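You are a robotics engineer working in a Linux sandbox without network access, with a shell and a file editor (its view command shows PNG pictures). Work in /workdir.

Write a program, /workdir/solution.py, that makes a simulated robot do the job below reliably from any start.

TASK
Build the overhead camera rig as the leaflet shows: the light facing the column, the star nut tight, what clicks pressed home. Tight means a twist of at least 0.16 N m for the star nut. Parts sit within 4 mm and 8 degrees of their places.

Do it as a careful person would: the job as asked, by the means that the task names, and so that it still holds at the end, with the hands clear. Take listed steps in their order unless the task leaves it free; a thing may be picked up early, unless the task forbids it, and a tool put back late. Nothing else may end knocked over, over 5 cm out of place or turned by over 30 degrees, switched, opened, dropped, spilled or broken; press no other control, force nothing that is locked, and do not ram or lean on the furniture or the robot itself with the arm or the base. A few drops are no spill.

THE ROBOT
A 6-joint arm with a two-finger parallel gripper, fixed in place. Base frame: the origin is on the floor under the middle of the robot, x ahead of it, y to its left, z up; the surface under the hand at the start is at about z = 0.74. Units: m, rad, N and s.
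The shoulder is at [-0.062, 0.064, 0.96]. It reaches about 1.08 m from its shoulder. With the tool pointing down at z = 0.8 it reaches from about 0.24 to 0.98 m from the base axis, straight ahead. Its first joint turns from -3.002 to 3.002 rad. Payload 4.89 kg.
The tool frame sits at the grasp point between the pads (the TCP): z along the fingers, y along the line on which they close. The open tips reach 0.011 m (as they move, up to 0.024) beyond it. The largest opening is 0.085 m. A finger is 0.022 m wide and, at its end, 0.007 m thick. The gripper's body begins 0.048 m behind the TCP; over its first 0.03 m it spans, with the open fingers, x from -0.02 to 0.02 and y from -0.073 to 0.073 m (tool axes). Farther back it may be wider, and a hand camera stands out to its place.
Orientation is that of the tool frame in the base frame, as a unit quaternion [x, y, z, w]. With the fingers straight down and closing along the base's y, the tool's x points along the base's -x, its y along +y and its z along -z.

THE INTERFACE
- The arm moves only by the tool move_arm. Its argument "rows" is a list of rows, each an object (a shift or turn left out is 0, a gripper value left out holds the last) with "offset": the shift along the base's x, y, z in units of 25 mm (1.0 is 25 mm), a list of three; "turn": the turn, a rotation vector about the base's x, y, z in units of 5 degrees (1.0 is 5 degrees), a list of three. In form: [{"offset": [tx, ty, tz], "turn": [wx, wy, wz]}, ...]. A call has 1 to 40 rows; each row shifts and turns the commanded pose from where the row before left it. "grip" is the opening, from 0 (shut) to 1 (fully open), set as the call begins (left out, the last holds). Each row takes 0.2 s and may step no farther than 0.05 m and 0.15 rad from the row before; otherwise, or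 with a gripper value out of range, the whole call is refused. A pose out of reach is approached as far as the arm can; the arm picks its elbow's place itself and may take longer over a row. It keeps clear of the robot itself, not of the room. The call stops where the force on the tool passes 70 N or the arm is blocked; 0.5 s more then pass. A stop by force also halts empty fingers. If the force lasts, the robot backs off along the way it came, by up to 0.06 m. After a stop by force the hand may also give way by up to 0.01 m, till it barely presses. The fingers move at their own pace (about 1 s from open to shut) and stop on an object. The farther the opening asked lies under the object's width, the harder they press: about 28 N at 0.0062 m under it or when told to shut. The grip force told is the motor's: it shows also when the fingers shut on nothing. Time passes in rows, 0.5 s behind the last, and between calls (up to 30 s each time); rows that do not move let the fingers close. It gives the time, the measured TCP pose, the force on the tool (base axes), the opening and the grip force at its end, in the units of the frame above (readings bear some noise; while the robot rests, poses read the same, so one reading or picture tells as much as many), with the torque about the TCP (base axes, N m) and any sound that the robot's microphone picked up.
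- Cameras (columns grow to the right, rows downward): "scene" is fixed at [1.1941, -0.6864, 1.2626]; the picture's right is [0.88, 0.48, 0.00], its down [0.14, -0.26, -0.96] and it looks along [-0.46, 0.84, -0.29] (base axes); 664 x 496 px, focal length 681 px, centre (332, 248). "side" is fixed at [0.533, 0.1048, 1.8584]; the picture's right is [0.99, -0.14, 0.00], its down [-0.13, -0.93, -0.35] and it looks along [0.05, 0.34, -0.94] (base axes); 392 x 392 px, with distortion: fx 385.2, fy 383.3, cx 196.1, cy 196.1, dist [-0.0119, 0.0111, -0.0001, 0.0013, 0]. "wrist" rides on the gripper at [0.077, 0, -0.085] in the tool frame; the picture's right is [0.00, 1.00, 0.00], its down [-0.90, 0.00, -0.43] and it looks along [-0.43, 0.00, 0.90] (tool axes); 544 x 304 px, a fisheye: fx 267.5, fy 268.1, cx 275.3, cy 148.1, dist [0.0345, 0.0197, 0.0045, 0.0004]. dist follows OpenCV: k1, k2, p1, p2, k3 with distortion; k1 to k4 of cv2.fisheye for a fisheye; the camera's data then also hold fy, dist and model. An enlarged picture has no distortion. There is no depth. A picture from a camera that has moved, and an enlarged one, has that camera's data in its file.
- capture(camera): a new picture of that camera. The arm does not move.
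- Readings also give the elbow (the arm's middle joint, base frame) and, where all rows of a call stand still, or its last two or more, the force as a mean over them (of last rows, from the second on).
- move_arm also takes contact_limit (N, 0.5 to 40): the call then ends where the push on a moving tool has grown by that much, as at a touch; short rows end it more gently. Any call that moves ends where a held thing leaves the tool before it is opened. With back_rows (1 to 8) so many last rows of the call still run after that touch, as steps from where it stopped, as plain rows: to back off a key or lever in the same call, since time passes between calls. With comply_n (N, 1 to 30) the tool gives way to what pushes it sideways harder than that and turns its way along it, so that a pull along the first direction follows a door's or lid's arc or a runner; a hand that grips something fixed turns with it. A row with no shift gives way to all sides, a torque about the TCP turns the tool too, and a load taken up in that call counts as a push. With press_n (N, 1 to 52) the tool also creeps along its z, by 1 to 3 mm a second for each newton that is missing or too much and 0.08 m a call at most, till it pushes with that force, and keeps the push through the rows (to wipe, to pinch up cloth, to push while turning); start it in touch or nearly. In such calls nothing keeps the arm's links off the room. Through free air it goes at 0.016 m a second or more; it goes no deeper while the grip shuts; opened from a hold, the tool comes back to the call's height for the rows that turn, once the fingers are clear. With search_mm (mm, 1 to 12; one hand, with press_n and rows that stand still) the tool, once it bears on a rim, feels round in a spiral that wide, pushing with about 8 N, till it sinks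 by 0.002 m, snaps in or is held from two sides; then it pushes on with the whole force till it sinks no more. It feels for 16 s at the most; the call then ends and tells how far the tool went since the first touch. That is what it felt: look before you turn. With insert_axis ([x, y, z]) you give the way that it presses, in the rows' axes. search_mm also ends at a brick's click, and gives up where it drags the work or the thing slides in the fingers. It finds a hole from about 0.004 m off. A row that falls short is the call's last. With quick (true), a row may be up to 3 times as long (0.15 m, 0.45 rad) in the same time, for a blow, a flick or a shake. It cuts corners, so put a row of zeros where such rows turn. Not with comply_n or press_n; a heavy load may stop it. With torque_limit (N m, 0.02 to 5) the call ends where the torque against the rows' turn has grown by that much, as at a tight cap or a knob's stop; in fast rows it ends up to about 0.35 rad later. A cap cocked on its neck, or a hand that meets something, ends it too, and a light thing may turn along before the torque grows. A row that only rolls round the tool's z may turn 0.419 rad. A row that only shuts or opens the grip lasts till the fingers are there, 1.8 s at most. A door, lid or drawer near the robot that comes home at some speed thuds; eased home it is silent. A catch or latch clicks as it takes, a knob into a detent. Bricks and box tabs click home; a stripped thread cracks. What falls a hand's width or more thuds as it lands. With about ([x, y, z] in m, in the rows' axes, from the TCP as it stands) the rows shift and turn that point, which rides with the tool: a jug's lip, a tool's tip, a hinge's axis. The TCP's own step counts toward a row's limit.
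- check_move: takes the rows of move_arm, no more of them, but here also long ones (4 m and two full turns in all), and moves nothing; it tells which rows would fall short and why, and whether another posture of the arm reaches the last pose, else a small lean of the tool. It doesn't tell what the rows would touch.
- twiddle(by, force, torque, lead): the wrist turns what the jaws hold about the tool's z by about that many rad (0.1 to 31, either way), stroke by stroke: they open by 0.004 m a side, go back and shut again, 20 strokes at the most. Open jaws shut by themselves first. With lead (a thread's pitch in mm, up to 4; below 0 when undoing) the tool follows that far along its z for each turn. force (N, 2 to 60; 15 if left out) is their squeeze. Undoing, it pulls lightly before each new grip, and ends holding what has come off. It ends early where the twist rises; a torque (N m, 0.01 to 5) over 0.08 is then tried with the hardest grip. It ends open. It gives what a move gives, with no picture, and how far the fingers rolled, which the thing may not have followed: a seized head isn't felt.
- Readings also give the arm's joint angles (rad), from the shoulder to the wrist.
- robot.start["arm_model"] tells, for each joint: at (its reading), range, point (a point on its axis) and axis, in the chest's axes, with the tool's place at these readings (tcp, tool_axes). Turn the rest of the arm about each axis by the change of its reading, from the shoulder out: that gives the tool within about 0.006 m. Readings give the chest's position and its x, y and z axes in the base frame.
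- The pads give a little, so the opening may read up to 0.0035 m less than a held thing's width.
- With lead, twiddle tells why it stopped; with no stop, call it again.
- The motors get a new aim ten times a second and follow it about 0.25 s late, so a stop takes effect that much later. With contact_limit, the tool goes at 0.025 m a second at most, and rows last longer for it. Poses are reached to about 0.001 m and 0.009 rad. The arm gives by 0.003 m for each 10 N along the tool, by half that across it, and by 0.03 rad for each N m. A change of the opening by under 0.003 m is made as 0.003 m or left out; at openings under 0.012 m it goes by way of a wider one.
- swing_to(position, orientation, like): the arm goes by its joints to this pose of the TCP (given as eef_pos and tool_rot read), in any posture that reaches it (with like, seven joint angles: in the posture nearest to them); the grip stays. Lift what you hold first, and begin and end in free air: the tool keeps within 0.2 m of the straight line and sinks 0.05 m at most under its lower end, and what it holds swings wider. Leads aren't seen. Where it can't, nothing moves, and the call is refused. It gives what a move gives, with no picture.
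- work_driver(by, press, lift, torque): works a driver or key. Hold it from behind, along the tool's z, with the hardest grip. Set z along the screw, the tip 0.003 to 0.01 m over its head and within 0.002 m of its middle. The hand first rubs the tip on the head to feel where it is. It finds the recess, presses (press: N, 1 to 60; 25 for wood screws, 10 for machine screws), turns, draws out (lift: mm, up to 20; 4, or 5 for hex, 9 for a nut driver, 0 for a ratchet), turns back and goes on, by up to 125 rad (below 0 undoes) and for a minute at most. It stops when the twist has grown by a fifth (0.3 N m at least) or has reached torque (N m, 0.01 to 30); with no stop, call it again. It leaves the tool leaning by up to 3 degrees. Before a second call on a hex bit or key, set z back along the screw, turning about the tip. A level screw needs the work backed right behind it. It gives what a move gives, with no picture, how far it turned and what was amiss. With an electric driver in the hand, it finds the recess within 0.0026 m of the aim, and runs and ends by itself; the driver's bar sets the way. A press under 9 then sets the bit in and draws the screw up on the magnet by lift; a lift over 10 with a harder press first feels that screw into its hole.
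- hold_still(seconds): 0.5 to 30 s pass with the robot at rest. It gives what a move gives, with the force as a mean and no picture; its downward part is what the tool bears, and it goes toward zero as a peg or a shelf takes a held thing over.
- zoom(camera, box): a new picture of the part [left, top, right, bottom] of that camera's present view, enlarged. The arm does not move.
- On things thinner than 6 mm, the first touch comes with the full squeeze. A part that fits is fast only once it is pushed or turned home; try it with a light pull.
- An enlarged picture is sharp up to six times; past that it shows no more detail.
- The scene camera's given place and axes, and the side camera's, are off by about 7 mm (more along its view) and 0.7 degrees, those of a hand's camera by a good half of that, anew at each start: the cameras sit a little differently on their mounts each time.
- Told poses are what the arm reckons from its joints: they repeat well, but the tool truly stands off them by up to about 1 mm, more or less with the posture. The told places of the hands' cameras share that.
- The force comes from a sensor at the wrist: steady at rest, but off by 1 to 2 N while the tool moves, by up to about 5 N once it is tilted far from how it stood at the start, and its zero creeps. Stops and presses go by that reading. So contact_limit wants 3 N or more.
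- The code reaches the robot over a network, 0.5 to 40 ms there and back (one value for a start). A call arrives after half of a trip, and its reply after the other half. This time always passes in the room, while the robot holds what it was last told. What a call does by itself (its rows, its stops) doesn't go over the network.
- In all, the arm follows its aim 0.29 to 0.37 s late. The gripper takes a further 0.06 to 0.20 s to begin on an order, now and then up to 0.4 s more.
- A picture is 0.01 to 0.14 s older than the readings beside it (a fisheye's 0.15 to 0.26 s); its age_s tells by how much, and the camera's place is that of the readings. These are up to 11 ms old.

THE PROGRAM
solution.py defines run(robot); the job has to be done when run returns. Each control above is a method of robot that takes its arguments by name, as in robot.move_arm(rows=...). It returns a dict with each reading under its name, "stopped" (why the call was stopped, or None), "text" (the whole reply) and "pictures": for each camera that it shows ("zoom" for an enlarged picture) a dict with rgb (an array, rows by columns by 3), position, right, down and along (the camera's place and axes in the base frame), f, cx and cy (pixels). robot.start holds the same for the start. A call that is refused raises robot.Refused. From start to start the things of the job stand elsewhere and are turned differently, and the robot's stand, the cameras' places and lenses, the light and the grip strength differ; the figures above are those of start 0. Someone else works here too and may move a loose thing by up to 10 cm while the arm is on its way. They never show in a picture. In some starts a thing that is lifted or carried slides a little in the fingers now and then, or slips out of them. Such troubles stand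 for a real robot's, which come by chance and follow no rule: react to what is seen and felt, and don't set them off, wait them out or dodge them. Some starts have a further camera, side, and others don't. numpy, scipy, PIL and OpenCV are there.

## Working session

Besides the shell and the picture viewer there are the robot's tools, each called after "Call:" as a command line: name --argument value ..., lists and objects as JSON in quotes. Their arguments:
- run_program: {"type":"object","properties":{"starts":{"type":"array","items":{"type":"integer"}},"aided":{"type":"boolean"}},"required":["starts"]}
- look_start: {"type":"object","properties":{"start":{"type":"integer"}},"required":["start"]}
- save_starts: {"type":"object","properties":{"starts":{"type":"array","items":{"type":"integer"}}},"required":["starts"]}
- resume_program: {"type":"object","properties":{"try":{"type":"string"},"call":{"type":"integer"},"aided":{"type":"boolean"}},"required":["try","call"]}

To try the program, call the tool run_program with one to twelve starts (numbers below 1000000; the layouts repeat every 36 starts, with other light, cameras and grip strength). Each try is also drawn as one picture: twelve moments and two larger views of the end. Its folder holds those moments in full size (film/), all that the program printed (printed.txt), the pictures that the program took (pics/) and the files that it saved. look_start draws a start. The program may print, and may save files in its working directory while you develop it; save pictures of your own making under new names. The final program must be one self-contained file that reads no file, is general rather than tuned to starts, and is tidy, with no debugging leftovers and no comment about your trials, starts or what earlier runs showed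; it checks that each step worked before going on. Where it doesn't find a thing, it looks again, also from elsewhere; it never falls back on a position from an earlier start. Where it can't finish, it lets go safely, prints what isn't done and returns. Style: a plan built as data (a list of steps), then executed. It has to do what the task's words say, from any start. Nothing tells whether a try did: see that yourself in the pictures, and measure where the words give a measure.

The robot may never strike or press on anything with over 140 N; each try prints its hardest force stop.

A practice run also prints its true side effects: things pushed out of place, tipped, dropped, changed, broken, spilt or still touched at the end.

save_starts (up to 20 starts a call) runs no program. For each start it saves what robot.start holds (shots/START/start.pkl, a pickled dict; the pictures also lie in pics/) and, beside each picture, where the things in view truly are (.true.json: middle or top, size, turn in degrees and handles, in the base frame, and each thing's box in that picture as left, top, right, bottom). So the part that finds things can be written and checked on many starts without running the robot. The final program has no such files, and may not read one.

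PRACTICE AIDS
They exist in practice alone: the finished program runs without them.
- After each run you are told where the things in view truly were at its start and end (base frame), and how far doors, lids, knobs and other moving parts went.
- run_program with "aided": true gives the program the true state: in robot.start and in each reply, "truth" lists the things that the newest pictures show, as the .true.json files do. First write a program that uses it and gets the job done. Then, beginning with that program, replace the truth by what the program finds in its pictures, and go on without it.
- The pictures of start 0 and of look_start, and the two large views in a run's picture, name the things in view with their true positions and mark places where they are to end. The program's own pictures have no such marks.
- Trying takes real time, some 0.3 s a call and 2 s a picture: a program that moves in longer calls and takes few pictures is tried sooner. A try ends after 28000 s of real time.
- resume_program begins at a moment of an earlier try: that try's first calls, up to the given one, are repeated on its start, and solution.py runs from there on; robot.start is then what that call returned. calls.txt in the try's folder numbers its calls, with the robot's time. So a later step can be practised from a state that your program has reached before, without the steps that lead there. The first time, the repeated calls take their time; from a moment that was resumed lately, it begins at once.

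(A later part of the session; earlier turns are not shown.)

```bash
cd /workdir && cat dev/f_motion.py dev/g_bench.py
```

```text
# ---------------------------------------------------------------- moving

class Setback(Exception):
    """Something did not work as planned; the step may be tried again."""


Load = namedtuple('Load', 'part grip width')  # a part in the fingers, its pose in the tool frame, the opening that holds it


def finger_gap(tools, opening, world):
    balls = finger_balls(opening)
    return (world.distance(carry(tools, balls[:, :3]), 0.05) - balls[:, 3]).min(axis=-1)


def arm_gap(arm, q, world):
    """How far the arm and the hand's body keep from the world and the hand from the forearm, less a margin."""
    balls = arm.balls(q)
    gap = (world.distance(balls[..., :3], 0.11) - balls[..., 3]).min(axis=-1) - 4 * MM
    hand, forearm = balls[..., -3:, None, :], balls[..., None, :9, :]
    own = np.linalg.norm(hand[..., :3] - forearm[..., :3], axis=-1) - hand[..., 3] - forearm[..., 3]
    return np.minimum(gap, own.min(axis=(-1, -2)) - 15 * MM)


class Hand:
    """The robot's latest readings and its moves."""

    def __init__(self, robot):
        self.robot, self.arm, self.rng, self.sounds = robot, Arm(robot.start), np.random.default_rng(1), []
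        self.note(robot.start)
        self.eye = Eye(robot.start['pictures']['wrist'], self.tool)
        self.load = None

    def note(self, reply):
        self.tool = pose(Rotation.from_quat(reply['tool_rot']).as_matrix(), reply['eef_pos'])
        self.q, self.width = np.delete(reply['joint angles'], 2), reply['width']
        self.force, self.torque = np.array(reply['wrist_force']), np.array(reply['ft_torque'])
        self.squeeze, self.stopped = reply['gripper_force'], reply.get('stopped')
        self.sounds += re.findall(r'\w+', ' '.join(re.findall(r'heard: (.*)', reply.get('text', ''))))

    def holds_load(self):
        return self.squeeze > 2 and self.width > self.load.width / 2

    def require_load(self):
        if not self.holds_load():
            raise Setback(f'the {self.load.part.name} has left the fingers')

    def call(self, control, **arguments):
        self.note(getattr(self.robot, control)(**arguments))

    def rest(self, seconds=0.5):
        self.call('hold_still', seconds=seconds)

    def grip(self, opening):
        self.call('move_arm', rows=[{}], grip=float(np.clip(opening / FULL_OPENING, 0, 1)))

    def follow(self, tools, **options):
        """Takes the tool through these poses, one row each."""
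        before = np.concatenate([self.tool[None], tools[:-1]])
        shifts, turns = (tools - before)[:, :3, 3], rotvec(tools[:, :3, :3] @ before[:, :3, :3].transpose(0, 2, 1))
        self.call('move_arm', rows=[{'offset': (shift / 0.025).tolist(), 'turn': (np.degrees(turn) / 5).tolist()}
                                    for shift, turn in zip(shifts, turns)], **options)

    def slide(self, goal, speed=0.1, **options):
        """Takes the tool straight to a pose."""
        shift, turn = goal[:3, 3] - self.tool[:3, 3], rotvec(goal[:3, :3] @ self.tool[:3, :3].T)
        count = int(np.clip(np.ceil(max(np.linalg.norm(shift) / (0.2 * speed), np.linalg.norm(turn) / 0.08)), 1, 40))
        shares = np.arange(1, count + 1) / count
        self.follow(pose(spin(turn, shares) @ self.tool[:3, :3], self.tool[:3, 3] + shares[:, None] * shift), **options)

    def withdraw(self, distance):
        self.slide(shifted(self.tool, -distance * self.tool[:3, 2]), 0.06)

    def spread(self, world):
        """Opens the fingers as far as there is room."""
        openings = np.linspace(self.width, FULL_OPENING, 6)
        gaps = np.array([finger_gap(self.tool, opening, world) for opening in openings])
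        self.grip(openings[np.minimum.accumulate(gaps) >= min(gaps[0], 3 * MM)][-1])

    def roll(self, angle, pace, lead=0, **options):
        """Turns the tool about its own axis, by `pace` a row, and advances it by `lead` a turn."""
        angles = np.linspace(0, angle, min(int(np.ceil(abs(angle) / pace)), 40) + 1)[1:]
        self.follow(self.tool @ pose(spin(Z, angles), np.outer(angles, Z) * lead / 2 / np.pi), **options)

    def settle_at(self, goal):
        """Brings the tool to a nearby pose, closely."""
        for _ in range(2):
            distance, angle = apart(self.tool, goal)
            if distance > 0.5 * MM or angle > 0.006:
                self.slide(goal, 0.04)

    def gap(self, q, world):
        """The least free distance of arm, fingers and load in each posture."""
        tools = self.arm.tool(q)
        gap = np.minimum(arm_gap(self.arm, q, world), finger_gap(tools, self.width, world))
        if self.load:
            gap = np.minimum(gap, world.distance(carry(tools @ self.load.grip, self.load.part.hull), 0.05).min(axis=-1))
        return gap

    def effort(self, q):
        return np.abs(q - self.q) @ (1, 1, 1, 0.6, 0.6, 0.35)

    def path_cost(self, path, world, table):
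        """The cost of a way through these postures; infinite if it comes too near anything."""
        legs = [np.linspace(a, b, 3 + int(np.abs(b - a) @ (40, 40, 30, 20, 15, 8))) for a, b in zip(path, path[1:])]
        for leg in legs:
            track = self.arm.tool(leg)[:, :3, 3]
            stray = np.linalg.norm(track - np.linspace(track[0], track[-1], len(track)), axis=1).max()
            if stray > 0.16 or track[:, 2].min() < track[[0, -1], 2].min() - 0.035:
                return np.inf
        q = np.concatenate(legs)
        track, gap = self.arm.tool(q)[:, :3, 3], self.gap(q, world)
        travel = np.r_[0, np.cumsum(np.linalg.norm(np.diff(track, axis=0), axis=1))]
        needed = np.minimum(gap[0] + 0.15 * travel, gap[-1] + 0.15 * (travel[-1] - travel)) - 3 * MM
        if (gap < np.minimum(needed, 0.02)).any():
            return np.inf
        overhang = np.maximum(-0.28 - carry(inv(table), track)[:, 1], 0).max() if self.load else 0
        return np.abs(np.diff(path, axis=0)).max(axis=1).sum() + 0.7 * len(legs) + 3 * travel[-1] + 20 * overhang

    def route(self, goal, world, table):
        """Postures that lead to the goal through free air, or None."""
        best, found = (self.path_cost([self.q, goal], world, table), [goal]), 0
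        if best[0] < np.inf and not self.load:
            return best[1]
        for attempt in range(400):
            shares = [(0.5,), (0,), (1,), (0, 1), (0.15, 0.85), (0, 0.5, 1)][attempt % 6]
            wildness = min(attempt / 150, 1)
            aside = table[:3, :3] @ self.rng.uniform((-0.1 * wildness, -0.08 - 0.15 * wildness, 0), (0.1 * wildness, 0.02, 0.1 + 0.15 * wildness))
            q = self.q + np.array(shares)[:, None] * (goal - self.q)
            q[:, 3:] += self.rng.normal(size=(len(q), 3)) * 0.4 * wildness * (attempt % 12 >= 6)
            tools = self.arm.tool(q)
            ends = self.tool[:3, 3] + np.array(shares)[:, None] * (self.arm.tool(goal)[:3, 3] - self.tool[:3, 3])
            vias = self.arm.joints(pose(tools[:, :3, :3], ends + aside), np.sign(q[:, 4]))
            if (self.arm.slack(vias) < 0).any():
                continue
            cost = self.path_cost([self.q, *vias, goal], world, table)
            best, found = min(best, (cost, [*vias, goal]), key=lambda option: option[0]), found + (cost < np.inf)
            if found >= 6 or (found and attempt > 60):
                break
        return best[1] if best[0] < np.inf else None

    def way_out(self, q, world):
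        """A posture with more room, a short straight way from q; None if q has room or there is none."""
        T, gap = self.arm.tool(q), self.gap(q, world)
        if gap > 0.012:
            return None
        lengths, ways = np.linspace(0.005, 0.06, 12), np.r_[sphere_points(120)[:70], [Z, -T[:3, 2]]]
        options = self.arm.joints(pose(T[:3, :3], T[:3, 3] + ways[:, None] * lengths[:, None]), np.sign(q[4]))
        usable = (self.arm.slack(options) > 0) & (np.abs(options - q).max(axis=-1) < 0.6)
        gaps = np.where(usable, self.gap(np.where(usable[..., None], options, q), world), -1)
        worth = np.where(np.minimum.accumulate(gaps, axis=1) > gap - 0.5 * MM, np.minimum(gaps, 0.02) - 0.08 * lengths, -1)
        return options.reshape(-1, 6)[worth.argmax()] if worth.max() > gap else None

    def travel(self, goal, world, table):
        """Goes to a posture through free air, feeling its way out of and into tight places; False if there is no way."""
        exit, entry = self.way_out(self.q, world), self.way_out(goal, world)
        if exit is not None:
            self.feel_to(self.arm.tool(exit))
        path = self.route(goal if entry is None else entry, world, table)
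        if path is None or not all(self.swing(q) for q in path):
            return False
        if entry is not None:
            self.feel_to(self.arm.tool(goal))
        return True

    def feel_to(self, goal, limit=8):
        """Slides to a pose; on meeting something, backs off a little."""
        start = self.tool
        self.slide(goal, 0.025, contact_limit=limit)
        if self.stopped:
            reason = self.stopped
            self.slide(shifted(self.tool, 0.5 * (start - self.tool)[:3, 3]), 0.04)
            raise Setback(f'the hand was stopped: {reason}')

    def swing(self, q):
        T = self.arm.tool(q)
        try:
            self.call('swing_to', position=T[:3, 3].tolist(), like=np.insert(q, 2, 0).tolist(),
                      orientation=Rotation.from_matrix(T[:3, :3]).as_quat().tolist())
        except self.robot.Refused:
            steps = np.linspace(self.q, q, 40)
            if self.arm.slack(steps).min() < 0:
                return False
            self.follow(self.arm.tool(steps[1:]))
        if self.stopped:
            raise Setback(f'the arm was stopped on its way: {self.stopped}')
        return np.abs(self.q - q).max() < 0.15

    def postures(self, tools):
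        """Both wrist postures for each tool pose that can be used: the poses' indices and the joint angles."""
        q = np.concatenate([self.arm.joints(tools, flip) for flip in (1, -1)])
        usable = np.flatnonzero(self.arm.slack(q) > 0)
        return usable % len(tools), q[usable]

    def snap(self, points):
        """An enlarged picture of these points from where the hand is."""
        lens = self.eye.lens
        spots = pixels(lens, carry(inv(nudged(self.tool @ self.eye.mount, self.eye.error)), points))
        size = np.array(lens['rgb'].shape[1::-1])
        low, high = np.clip([spots.min(axis=0), spots.max(axis=0)], 0, size)
        half = np.clip((high - low).max() / 2 + 8, 55, size[1] / 2)
        middle = np.clip((low + high) / 2, half, size - half)
        reply = self.robot.zoom(camera='wrist', box=[int(v) for v in np.r_[middle - half, middle + half]])
        return View(reply['pictures']['zoom'], self.eye, self.width)

    def look(self, points, distance, world, table, hiders, elevations=(35, 50, 65), unlike=()):
        """Goes where the camera sees these points, from a side unlike the given views', and takes a picture."""
        target = points.mean(axis=0)
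        up, around = np.radians(np.meshgrid(elevations, np.arange(0, 360, 20))).reshape(2, -1)
        sides = np.c_[np.cos(up) * np.cos(around), np.cos(up) * np.sin(around), np.sin(up)]
        eyes = np.concatenate([target + sides * distance * far for far in (1, 1.35)])
        hiders = hiders.between(target, 0.1 + np.ptp(points, axis=0).max(), eyes)
        cost = np.array([8 * hiders.hide(points, eye).mean() for eye in eyes]) + np.repeat([0, 1.0], len(sides))
        for view in unlike:
            cost += 6 * ramp(angle_between(eyes - target, view.camera[:3, 3] - target), 0.3 + 0.09 / distance, 0.2)
        aims = (spin(Z, np.radians(np.arange(0, 360, 20)))[:, None] @ spin(X, np.array([-0.15, 0.1]))).reshape(-1, 3, 3)
        cameras = pose(frame(target - eyes, X + 0.01 * Y)[:, None] @ aims, eyes[:, None]).reshape(-1, 4, 4)
        which, q = self.postures(cameras @ inv(self.eye.mount))
        seen = carry(inv(cameras[which]), points)
        right, down = np.abs(seen[..., 0]) / seen[..., 2], seen[..., 1] / seen[..., 2]
        lost = (np.abs(down) > 0.55) | (right > 0.6) | ((down > 0.14) & (right > self.width * 3.5 - 0.03))
        cost = cost[which // len(aims)] + 8 * lost.mean(axis=1) + self.effort(q) + 2 * ramp(self.arm.slack(q), 0.15, 0)
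        order, tries = np.argsort(cost), 0
        for chunk in np.array_split(order, 1 + len(order) // 150):
            for k in chunk[self.gap(q[chunk], world) > 0.018][:3] if len(chunk) else ():
                if self.travel(q[k], world, table):
                    self.rest()
                    return self.snap(points)
                tries += 1
            if tries > 5:
                break
        return None

# ---------------------------------------------------------------- what is where

class Bench:
    """The table's frame and the latest pose of every part."""

    def __init__(self, table, base):
        self.table, self.base, self.poses, self.rig = table, base, {}, [STAND]

    def seat(self, step):
        """The pose at which the step's part belongs."""
        return self.poses[step.onto] @ pose(None, np.array(step.at) * MM)

    def room(self, margin=0):
        """Table tops; then wall, leaflet with its ledge, the neighbours' things and the pedestal, with a margin."""
        tops = (Solids.box((-2, -0.32, -0.06), (2, 0.1, 0)) + Solids.box((-2, -0.9, -0.06), (-0.485, 0, 0))
                + Solids.box((0.485, -0.9, -0.06), (2, 0, 0)))
        around = (Solids.box((-2, 0.02, -1), (2, 1, 2)) + Solids.box((-0.24, -0.026, 0.147), (0.24, 0.1, 0.17))
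                  + Solids.box((-0.235, -0.002, -0.16), (0.235, 0.05, 0.17)).at(shifted(turned(X, -6), (0, 0, 0.31)))
                  + Solids.box((-2, -0.9, 0), (-0.65, 0.1, 0.3)) + Solids.box((0.63, -0.9, 0), (2, 0.1, 0.3)))
        return (tops + around.grown(margin)).at(self.table) + Solids.box(self.base - (0.2, 0.2, 1), self.base + (0.14, 0.2, -0.14))

    def things(self, without=(), margin=0):
        """The parts as solids; the loose ones with a margin."""
        return sum((part.solids.at(T).grown(margin * (part in LOOSE and part not in self.rig))
                    for part, T in self.poses.items() if part not in without), Solids())

    def obstacles(self, *without):
        return self.room(4 * MM) + self.things(without, 1.5 * MM)

    def hiders(self, *without):
        return self.room() + sum((part.core.at(T) for part, T in self.poses.items() if part not in without), Solids())

    def floor(self, points):
        """The points set down on whatever bears the parts: table, boards or stand."""
        bearers, points = self.things(without=LOOSE), points * (1, 1, 0) + TABLE_HEIGHT * Z
        heights = [height * (bearers.distance(points + (height - MM) * Z) < 0) for height in (8 * MM, 18 * MM)]
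        return points + np.maximum(*heights)[..., None] * Z

    def feet(self, step=0.007, near=None, within=np.inf):
        """Points where something may rest."""
        points = carry(self.table, grid(np.arange(-0.62, 0.62, step), np.arange(-0.36, 0.02, step), [0]))
        return self.floor(points if near is None else points[np.linalg.norm((points - near)[:, :2], axis=1) < within])

    def free_spots(self, part, near, keep_out=Solids()):
        """Two level places, well apart and away from the table's edge, with the most room around them."""
        feet = self.floor(carry(self.table, grid(np.arange(-0.42, 0.43, 0.015), np.arange(-0.265 + part.radius, -0.07, 0.012), [0])))
        rim = self.floor(feet[:, None] + spin(Z, np.arange(12) * np.pi / 6)[..., 0] * (part.radius + 5 * MM))
        feet = feet[(np.ptp(rim[..., 2], axis=1) < MM) & (keep_out.distance(feet) > part.radius + 0.01)]
        others = np.concatenate([carry(T, other.hull) for other, T in self.poses.items() if other is not part]) - feet[:, None]
        room = np.linalg.norm(others[..., :2], axis=-1) + 2 * np.maximum(0.025 - others[..., 2], 0) + (others[..., 2] < 3 * MM)
        room = np.minimum(room.min(axis=1), 0.02 - 0.7 * carry(inv(self.table), feet)[:, 1])
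        worth, spots = np.minimum(room, 0.12) - 0.05 * np.linalg.norm(feet - near, axis=1) - (room < part.radius + 0.01), []
        while len(spots) < 2 and (worth > -0.5).any():
            spots.append(feet[worth.argmax()])
            worth[np.linalg.norm(feet - spots[-1], axis=1) < 0.12] = -1
        return spots

    def likelihood(self, part, fit):
        """A fit's quality, lessened if the part would hover, sink into something or share room with another."""
        hull = carry(fit.pose, part.hull)
        gap = self.hiders(part).distance(hull).min()
        shared = (self.things(without=[part, *BOARDS]).distance(hull) < 2 * MM).mean()
        usual = any(abs(fit.pose[2, :3] @ rest[2]) > 0.9 for rest in part.rests[:1])
        return fit.quality * (1 - 0.4 * ramp(abs(gap), 3 * MM, 8 * MM)) * ramp(shared, 0.6, 0.25) * (1 if usual else 0.85)

    def identify(self, parts, views, feet, rng, wrong=()):
        """Finds these parts in the views, the surest first, but not at poses known to be wrong."""
        for part in parts:
            self.poses.pop(part, None)
        fits = [(part, fit) for part in parts for fit in search(part, views, feet, rng, self.hiders())
                if not any(part is other and part.differ(fit.pose, T)[0] < 0.012 for other, T in wrong)]
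        while fits:
            scores = [self.likelihood(part, fit) for part, fit in fits]
            if max(scores) < 0.25:
                break
            found, fit = fits[np.argmax(scores)]
            self.poses[found] = found.righted(fit.pose)
            fits = [(part, fit) for part, fit in fits if part is not found]

    def move_rig(self, T):
        """Notes a new pose of the stand; what is built on it goes with it."""
        change = T @ inv(self.poses[STAND])
        for member in self.rig:
            self.poses[member] = change @ self.poses[member]


# ---------------------------------------------------------------- grasps

SIDE_GAP, LIFT = 3 * MM, 0.025
Holds = namedtuple('Holds', 'poses widths backs costs')  # poses: of the tool in the part's frame; backs: lengths of the approach
Reach = namedtuple('Reach', 'costs poses q')  # for each hold: its cost at some place, its best equal and the posture


def run_up(part, holds, widths):
    """How far the tool has to draw back from each hold for its fingers to be clear of the part."""
    points = carry(inv(holds), part.hull)
    nearest = np.where(np.abs(points[..., 0]) < 0.03, points[..., 2], 1).min(axis=-1)
    return np.clip(tip_reach(widths) - nearest + 0.016, 0.035, 0.09)


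@cache
def holds_of(part):
    """The ways to hold a part, its symmetry left out."""
    groups = []
    for rank, (middle, axis, width) in enumerate(part.holds):
        width, around = width * MM, 360 // part.turns if axis is Z else 360 if part.turns == 1 else 181
        lean, sign, depth = grid(np.radians(np.arange(0, around, 15)), [1, -1], np.array([2, 6, 10, 15]) * MM).T
        z, y = spin(axis, lean) @ (-X if axis is Z else -Z), sign[:, None] * axis
        holds = pose(np.stack([np.cross(y, z), y, z], axis=-1), np.multiply(middle, MM) + z * (depth - tip_reach(width))[:, None])
        body = (part.solids.distance(carry(holds, HAND_BALLS[:, :3])) - HAND_BALLS[:, 3]).min(axis=1)
        free = (body > 5 * MM) & (finger_gap(holds, width + 4 * SIDE_GAP, part.solids) > 1.5 * MM)
        costs = 0.3 * rank + ((depth - 15 * MM) / (10 * MM)) ** 2
        groups.append((holds[free], np.full(free.sum(), width), run_up(part, holds[free], width), costs[free]))
    return Holds(*map(np.concatenate, zip(*groups)))


def access(hand, tools, width, back, rise, world, least=0.5 * MM):
    """For each tool pose at which to take or leave something: the cost of its best posture, and that posture."""
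    costs, best = np.full(len(tools), np.inf), np.zeros((len(tools), 6))
    which = np.flatnonzero(tools[:, 2, 2] < 0.1)
    usable, q = hand.postures(tools[which])
    which, opening, backward = which[usable], width + 2 * SIDE_GAP, -tools[:, :3, 2] * np.reshape(back, (-1, 1))
    gap, slack = np.ones(len(q)), np.ones(len(q))
    for share, lift, fingers in ((0, 0, opening), (0, 0, width), (1, 0, opening), (0.4, 0, opening), (0, rise, width)):
        if not len(q):
            return costs, best
        there = shifted(tools[which], share * backward[which] + lift * Z)
        posture = hand.arm.joints(there, np.sign(q[:, 4]))
        slack = np.where(np.abs(posture - q).max(axis=1) < 0.8, np.minimum(slack, hand.arm.slack(posture)), -1)
        body = arm_gap(hand.arm, np.where(slack[:, None] > 0, posture, q), world)
        gap = np.minimum(gap, np.minimum(finger_gap(there, fingers, world), body / 2))
        keep = (gap > least) & (slack > 0)
        which, q, gap, slack = which[keep], q[keep], gap[keep], slack[keep]
    lean = angle_between(tools[which, :3, 2], -Z)
    cost = 2.5 * ramp(gap, 6 * MM, 0) ** 2 + 2 * ramp(slack, 0.25, 0) + 0.6 * lean ** 2 + 0.05 * hand.effort(q) + 0.3 * (q[:, 4] < 0)
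    order = np.argsort(-cost)
    costs[which[order]], best[which[order]] = cost[order], q[order]
    return costs, best


def reach(hand, part, T, rise, world, wanted=True):
    """How well each of the part's holds, or each of the wanted ones, can be used on the part at pose T."""
    holds = holds_of(part)
    equals = part.symmetries[None] @ holds.poses[:, None]
    costs, q = np.full(equals.shape[:2], np.inf), np.zeros(equals.shape[:2] + (6,))
    for width in np.unique(holds.widths):
        group = (holds.widths == width) & wanted
        found = access(hand, T @ equals[group].reshape(-1, 4, 4), width, np.repeat(holds.backs[group], part.turns), rise, world)
        costs[group], q[group] = found[0].reshape(-1, part.turns), found[1].reshape(-1, part.turns, 6)
    best = np.arange(len(costs)), costs.argmin(axis=1)
    return Reach(costs[best] + holds.costs / 2, equals[best], q[best])
```

```bash
cd /workdir && cat dev/h_plan.py dev/i_eyes.py
```

```text
# ---------------------------------------------------------------- the plan

# at: where the part's origin ends on the part that takes it (mm); depth: how far it goes in (mm);
# force: the hardest push (N); clicks: it is heard going home; twist: for the nut, what it is tightened to (N m)
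Step = namedtuple('Step', 'part onto at depth force clicks twist', defaults=[False, 0])
PLAN = [
    Step(BLACK_COLUMN, STAND, (-95, 0, 18), 26, 34, clicks=True),
    Step(SILVER_COLUMN, BLACK_COLUMN, (0, 0, 95), 21, 34, clicks=True),
    Step(BOOM, SILVER_COLUMN, (0, 0, 65), 35, 34),
    Step(NUT, SILVER_COLUMN, (0, 0, 85), 15, 4, twist=0.25),
    Step(WEIGHT, BOOM, (-66, 0, 14), 40, 26),
    Step(CAMERA, BOOM, (120, 0, -10.5), 24.5, 26),
    Step(BATTERY, CAMERA, (0, 0, 58.5), 4.5, 26),
    Step(MICROPHONE, BOOM, (57, 0, 14), 13, 30, clicks=True),
    Step(WINDSCREEN, MICROPHONE, (0, 0, 40), 20, 14),
    Step(LIGHT, STAND, (95, 55, 18), 16, 34, clicks=True),
]
HOVER, PITCH, REGRASP = 0.01, 1 * MM, 2.0
Transfer = namedtuple('Transfer', 'cost hold width back q stopover')  # stopover: where to set the part down, if not at its seat


def seat_costs(hand, bench, step):
    """The cost of each hold for putting the step's part in place."""
    costs = reach(hand, step.part, bench.seat(step), step.depth * MM + HOVER, bench.obstacles(step.part)).costs
    return np.where(holds_of(step.part).poses[:, 2, 2] > -0.99, np.inf, costs) if step.twist else costs


def stopovers(hand, bench, part, near, keep_out=Solids()):
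    """Poses in which the part may be set down, and for each the costs of the holds."""
    poses, costs, world = [], [], bench.obstacles(part)
    for spot in bench.free_spots(part, near, keep_out):
        for rest in part.rests:
            level, on_end = np.abs(rest[2]).max() > 0.99, abs(rest[2, 2]) > 0.99
            for degrees in range(0, 360 // part.turns if on_end else 360, 45) if level else ():
                poses.append(part.laid(bench.table[:3, :3] @ spin(Z, np.radians(degrees)) @ rest, spot))
                rolls = part.turns == ROUND and not on_end
                costs.append(reach(hand, part, poses[-1], LIFT, world).costs + 0.8 * rolls)
    return poses, np.reshape(costs, (len(poses), len(holds_of(part).costs)))


def plan_transfer(hand, bench, part, final=None, keep_out=Solids(), whim=0.0):
    """How to take a part next: for its seat, given the holds' final costs, directly or by stopovers; else just to set it aside."""
    holds, T = holds_of(part), bench.poses[part]
    here = reach(hand, part, T, LIFT, bench.obstacles(part))
    first = here.costs + whim * hand.rng.random(len(here.costs))
    totals, places = [first + (np.inf if final is None else final)], [None]
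    if totals[0].min() > first.min() + REGRASP + (0 if final is None else final.min()) or 2 + REGRASP < totals[0].min():
        poses, costs = stopovers(hand, bench, part, part.middle(T), keep_out)
        onward = np.zeros(len(poses))
        if final is not None and poses:
            onward = (costs + final).min(axis=1)
            hops = np.array([(costs + row).min(axis=1) for row in costs]) + REGRASP
            for _ in range(3):
                onward = np.minimum(onward, (hops + onward).min(axis=1))
        totals, places = totals + list(first + costs + onward[:, None] + REGRASP), places + poses
    place, k = np.unravel_index(np.argmin(totals), np.shape(totals))
    return Transfer(totals[place][k], here.poses[k], holds.widths[k], holds.backs[k], here.q[k], places[place])


def awkwardness(hand, bench, stand, bound):
    """How hard the remaining steps would be with the stand at this pose; infinite once it passes the bound."""
    trial = copy(bench)
    trial.poses = {part: T for part, T in bench.poses.items() if part in bench.rig + BOARDS}
    trial.move_rig(stand)
    steps, total = [step for step in PLAN if step.part not in bench.rig], 0
    for step in steps:
        trial.poses[step.part] = seat = trial.seat(step)
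        way = np.concatenate([carry(shifted(seat, rise * Z), step.part.hull) for rise in (0, step.depth * MM + HOVER)])
        total += 6 * ramp(bench.room().distance(way).min(), 12 * MM, 0) ** 2
    for step in steps[::-1]:
        if total < bound:
            total += max(seat_costs(hand, trial, step).min() - 1, 0)
        del trial.poses[step.part]
    return total if total < bound else np.inf


def between(A, B, shares):
    """Poses on the straight way from A to B."""
    return pose(spin(rotvec(B[:3, :3] @ A[:3, :3].T), shares) @ A[:3, :3], A[:3, 3] + np.outer(shares, B[:3, 3] - A[:3, 3]))


def plan_shift(hand, bench):
    """The least shift of the stand that leaves room to build, if one is needed: its goal, what it sweeps, the parts in its way."""
    now, table = bench.poses[STAND], bench.table
    best, shift = awkwardness(hand, bench, now, np.inf), None
    moves = grid(np.array([0, -25, 25]) * MM, np.arange(0, -0.121, -0.015), np.radians([0, -14, 14, -28, 28, -45, 45, -70, 70]))
    prices = 1.5 + 20 * np.hypot(moves[:, 0], moves[:, 1]) + 3 * np.abs(moves[:, 2])
    picks = reach(hand, STAND, now, 0, bench.obstacles(STAND)).costs
    fixed = bench.room() + bench.things(without=LOOSE + [STAND])
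    outline = STAND.points[STAND.points[:, 2] < 2 * MM][::3] + 5 * MM * Z
    for k in np.argsort(prices)[1:]:
        if prices[k] >= best:
            break
        goal = shifted(pose(spin(Z, moves[k, 2]) @ now[:3, :3], now[:3, 3]), table[:3, :3] @ (*moves[k, :2], 0))
        way = between(now, goal, np.linspace(0, 1, 9))
        gaps = fixed.distance(carry(way, outline)).min(axis=1)
        if (inv(table) @ goal)[1, 3] < -0.25 or gaps.min() < min(gaps[0] - MM, 3 * MM):
            continue
        swept = sum((STAND.solids.at(T) for T in way), Solids())
        blockers = [part for part, T in bench.poses.items()
                    if part in LOOSE and part not in bench.rig and swept.distance(carry(T, part.hull)).min() < 4 * MM]
        price = prices[k] + REGRASP * len(blockers)
        total = price + awkwardness(hand, bench, goal, best - price)
        if total < best and (picks + reach(hand, STAND, goal, 0, bench.obstacles(*bench.rig, *blockers)).costs).min() < np.inf:
            best, shift = total, (goal, swept, blockers)
    return shift


# ---------------------------------------------------------------- looking at the work

GOOD_FIT, ON_RIG = 0.42, leeway(3, (0.5, 0.5, 3))


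class Scout:
    """Finds and measures things with the hand camera, and keeps the bench's notes up to date."""

    def __init__(self, hand, bench):
        self.hand, self.bench, self.rng = hand, bench, hand.rng
        self.overview, self.wrong = [], []

    def caution(self, height, margin):
        """The room, with everything on the table up to this height taken as filled."""
        return self.bench.room(margin) + Solids.box((-0.6, -0.35, 0), (0.6, 0, height)).at(self.bench.table)

    def survey(self, world):
        """Overlapping views of the whole table, from other sides than the last time."""
        hand, table, views = self.hand, self.bench.table, []
        for x in np.linspace(-0.48, 0.48, 7) * (-1 if (inv(table) @ hand.tool)[0, 3] > 0 else 1):
            patch = carry(table, grid(x + np.linspace(-0.15, 0.15, 4), np.linspace(-0.33, 0.015, 5), [0.01]))
            view = hand.look(patch, 0.37, world, table, self.bench.hiders(*LOOSE), (62, 72, 82), views[-1:] + self.overview)
            views += [view] if view else []
        if not views:
            raise Setback('there is no way to see the table')
        self.overview = views
        return views

    def explore(self):
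        """Finds the table, the stand, the hand camera's error and every part."""
        hand, bench = self.hand, self.bench
        hand.grip(FULL_OPENING)
        views = self.survey(self.caution(0.13, 0.025))
        hand.eye.cast = colour_cast([view.rgb for view in views])
        rough = find_table([view.picture for view in views], hand.arm.base).pose
        bench.table = refine(TABLE, rough, views, blurs=np.r_[10, 8, 6, 4, 3, 2] * MM, tie=FLAT).pose
        fits = search(STAND, views, bench.feet(0.008, bench.table[:3, 3], 0.5), self.rng, count=3)
        if not fits:
            raise Setback('the stand is not to be seen')
        stand, close = fits[0], []
        points = carry(stand.pose, grid(np.linspace(-0.11, 0.11, 4), np.linspace(-0.06, 0.06, 3), [0.03]))
        for _ in range(8):
            view = hand.look(points, 0.24, self.caution(0.13, 0.01), bench.table, bench.room(), (45, 60, 80), close)
            close += [view] if view else []
            if len(close) >= 5:
                stand = calibrate(stand.pose, close, self.rng)
                if stand.quality > 0.62:
                    break
        if len(close) < 5 or stand.quality < 0.55:
            hand.eye.error = np.zeros(6)
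            raise Setback('the views of the stand do not agree')
        bench.table = levelled(refine(TABLE, bench.table, views, blurs=np.r_[6, 4, 3, 2] * MM, tie=FLAT).pose)
        bench.poses[STAND] = stand.pose
        for board in BOARDS:
            fits = search(board, views, bench.feet(0.012), self.rng, bench.hiders(), count=4)
            if fits:
                bench.poses[board] = refine(board, levelled(fits[0].pose), views, bench.hiders(), tie=FLAT).pose
        bench.identify(LOOSE, views, bench.feet(), self.rng)

    def look_around(self):
        """Finds the stand and all loose parts anew."""
        bench = self.bench
        self.hand.grip(FULL_OPENING)
        height = max(0.13, *(carry(bench.poses[part], part.hull)[:, 2].max() - TABLE_HEIGHT for part in bench.rig))
        views = self.survey(self.caution(height, 4 * MM))
        hiders = bench.room()
        noted = refine(STAND, bench.poses[STAND], views, hiders, tie=FLAT)
        feet = bench.feet(0.008, bench.poses[STAND][:3, 3], 0.15) * (1, 1, 0) + TABLE_HEIGHT * Z
        found = max([noted] + search(STAND, views, feet, self.rng, hiders, count=3), key=lambda fit: fit.quality)
        bench.move_rig(noted.pose if noted.quality > 0.9 * found.quality else levelled(found.pose))
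        bench.identify([part for part in LOOSE if part not in bench.rig], views, bench.feet(), self.rng, self.wrong)

    def inspect(self, part, points=None, count=2, unlike=()):
        """Close views of a part, or of some points in its frame, from different sides."""
        bench, views = self.bench, []
        if not self.hand.load and self.hand.width < FULL_OPENING - 3 * MM:
            self.hand.spread(bench.obstacles())
        points = carry(bench.poses[part], part.hull[::3] if points is None else points)
        distance = max(0.17, 1.1 * np.ptp(points, axis=0).max())
        for _ in range(count):
            view = self.hand.look(points, distance, bench.obstacles(), bench.table, bench.hiders(part), unlike=[*unlike, *views])
            views += [view] if view else []
        if not views:
            raise Setback(f'there is no way to see the {part.name}')
        return views

    def best_fit(self, part, views):
        """The part's pose near where it was noted, in whichever way it rests."""
        bench = self.bench
        guess, hiders = bench.poses[part], bench.hiders(part)
        fits = [refine(part, guess, views, hiders)] + sift(part, scattered(part, guess, self.rng, 10, 25), views, self.rng, hiders, 2)
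        fits += search(part, views, bench.feet(0.005, part.middle(guess), 0.04), self.rng, hiders, count=4)
        fit = max(fits, key=lambda fit: bench.likelihood(part, fit))
        return refine(part, part.righted(fit.pose), views, hiders, FINE)

    def locate(self, part):
        """Measures a loose part closely, and looks around again if it is not as noted; returns the views."""
        bench = self.bench
        for attempt in range(5):
            if part in bench.poses:
                views = self.inspect(part)
                fit = self.best_fit(part, views)
                if 0.6 * GOOD_FIT < fit.quality < GOOD_FIT:
                    bench.poses[part] = fit.pose
                    views = self.inspect(part, unlike=views)
                    fit = self.best_fit(part, views)
                if fit.quality > GOOD_FIT - 0.03 * attempt:
                    bench.poses[part] = fit.pose
                    return views + self.orient_light(views) if part is LIGHT else views
                self.wrong = self.wrong[-2:] + [(part, bench.poses.pop(part))]
            self.look_around()
        self.wrong = []
        raise Setback(f'the {part.name} is not to be found')

    def orient_light(self, views):
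        """Notes which of the light's faces has the dots; returns the further views that this took."""
        bench, more = self.bench, []
        for _ in range(4):
            vote = light_vote(bench.poses[LIGHT], views + more, bench.hiders(LIGHT))
            if abs(vote) > 0.2:
                bench.poses[LIGHT] = bench.poses[LIGHT] @ turned(Z, 180 * (vote < 0))
                return more
            more += self.inspect(LIGHT, count=1, unlike=views + more)
        raise Setback('neither face of the light is to be seen')

    def measure_stand(self):
        """Measures the stand and moves the notes of the whole rig with it."""
        bench = self.bench
        for _ in range(3):
            views = self.inspect(STAND, grid(np.linspace(-0.11, 0.11, 4), np.linspace(-0.07, 0.07, 3), [0.02]))
            hiders, guess = bench.hiders(STAND), bench.poses[STAND]
            fits = sift(STAND, scattered(STAND, guess, self.rng, (20, 20, 0), (0, 0, 10)), views, self.rng, hiders, 2)
            fit = max((refine(STAND, levelled(T), views, hiders, tie=FLAT) for T in [guess] + [fit.pose for fit in fits]),
                      key=lambda fit: fit.quality)
            if fit.quality > 0.5:
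                return bench.move_rig(fit.pose)
            self.look_around()
        raise Setback('the stand is not to be found')

    def measure_seat(self, step):
        """Measures the place that takes the step's part."""
        bench, base = self.bench, step.onto
        near = base.hull[np.linalg.norm(base.hull - (np.array(step.at) + step.depth * Z) * MM, axis=1) < 0.06]
        for attempt in range(2):
            fit = refine(base, bench.poses[base], self.inspect(base, near), bench.hiders(base), np.r_[COARSE, FINE[-3:]], ON_RIG)
            if fit.quality > GOOD_FIT - 0.1 and (attempt or base.differ(fit.pose, bench.poses[base])[0] < 3 * MM):
                bench.poses[base] = fit.pose
                return True
            if not attempt:
                self.measure_stand()
        return False

    def check_load(self, points=()):
        """Measures how the part sits in the fingers; returns the view, which also shows the given points."""
        hand, (part, grip, _) = self.hand, self.hand.load
        hand.rest()
        hand.require_load()
        guess, hiders, blurs = hand.tool @ grip, self.bench.hiders(), np.r_[COARSE[2:], FINE[-3:]]
        near = carry(guess, part.hull[np.linalg.norm(carry(grip, part.hull), axis=1) < 0.09])
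        view = hand.snap(np.concatenate([near, np.reshape(points, (-1, 3))]))
        tie = leeway((3, 0.5, 3), (0.7, 4, 0.7), grip[:3, :3].T)
        fit = refine(part, guess, [view], hiders, blurs, tie)
        slips = scattered(part, guess, self.rng, (10, 0, 10), (0, 25, 0), hand.tool[:3, :3])
        slips = slips[distinct(part, slips, likeness(part, slips, [view], 1.5 * MM), 5, 3 * MM)]
        for other in (refine(part, T, [view], hiders, blurs, tie) for T in slips):
            if other.quality > 1.15 * fit.quality + 0.03 and other.shown > 0.5 * fit.shown:
                fit = other
        hand.load = hand.load._replace(grip=inv(hand.tool) @ fit.pose)
        return view

    def misfit(self, step, T):
        """How a pose of the step's part lies to its seat: offset across, height, tilt, turn."""
        seat = self.bench.seat(step)
        relative = inv(seat) @ step.part.aligned(T, seat)
        turn = 0 if step.twist else abs(np.arctan2(relative[1, 0], relative[0, 0]))
        return np.hypot(*relative[:2, 3]), relative[2, 3], angle_between(relative[:3, 2], Z), turn

    def sits(self, step, views):
        """Whether the views show the step's part in its seat; notes its pose."""
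        bench, part, blurs = self.bench, step.part, np.r_[COARSE, FINE[-3:]]
        base = refine(step.onto, bench.poses[step.onto], views, bench.hiders(step.onto), blurs, ON_RIG)
        if base.quality > GOOD_FIT and base.shown > 60:
            bench.poses[step.onto] = base.pose
        seat, hiders = bench.seat(step), bench.hiders(part)
        starts = [seat @ turned(Z, degrees) for degrees in ((0, 20, 40) if step.twist else (0,))]
        home = max((refine(part, T, views, hiders, blurs, leeway(2, (1, 1, 5))) for T in starts), key=lambda fit: fit.quality)
        astray = sift(part, scattered(part, seat, self.rng, 8, 12), views, self.rng, hiders, 2)
        fit = max([home] + [fit._replace(quality=fit.quality / 1.2) for fit in astray], key=lambda fit: fit.quality)
        bench.poses[part] = part.righted(fit.pose) if step.twist else part.aligned(part.righted(fit.pose), seat)
        if part is LIGHT and light_vote(bench.poses[LIGHT], views, hiders) < -0.2:
            bench.poses[LIGHT] = bench.poses[LIGHT] @ turned(Z, 180)
        across, height, tilt, turn = self.misfit(step, bench.poses[part])
        return fit.quality > 0.3 and np.hypot(across, height) < 3 * MM and max(tilt, turn) < np.radians(6.5)
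```

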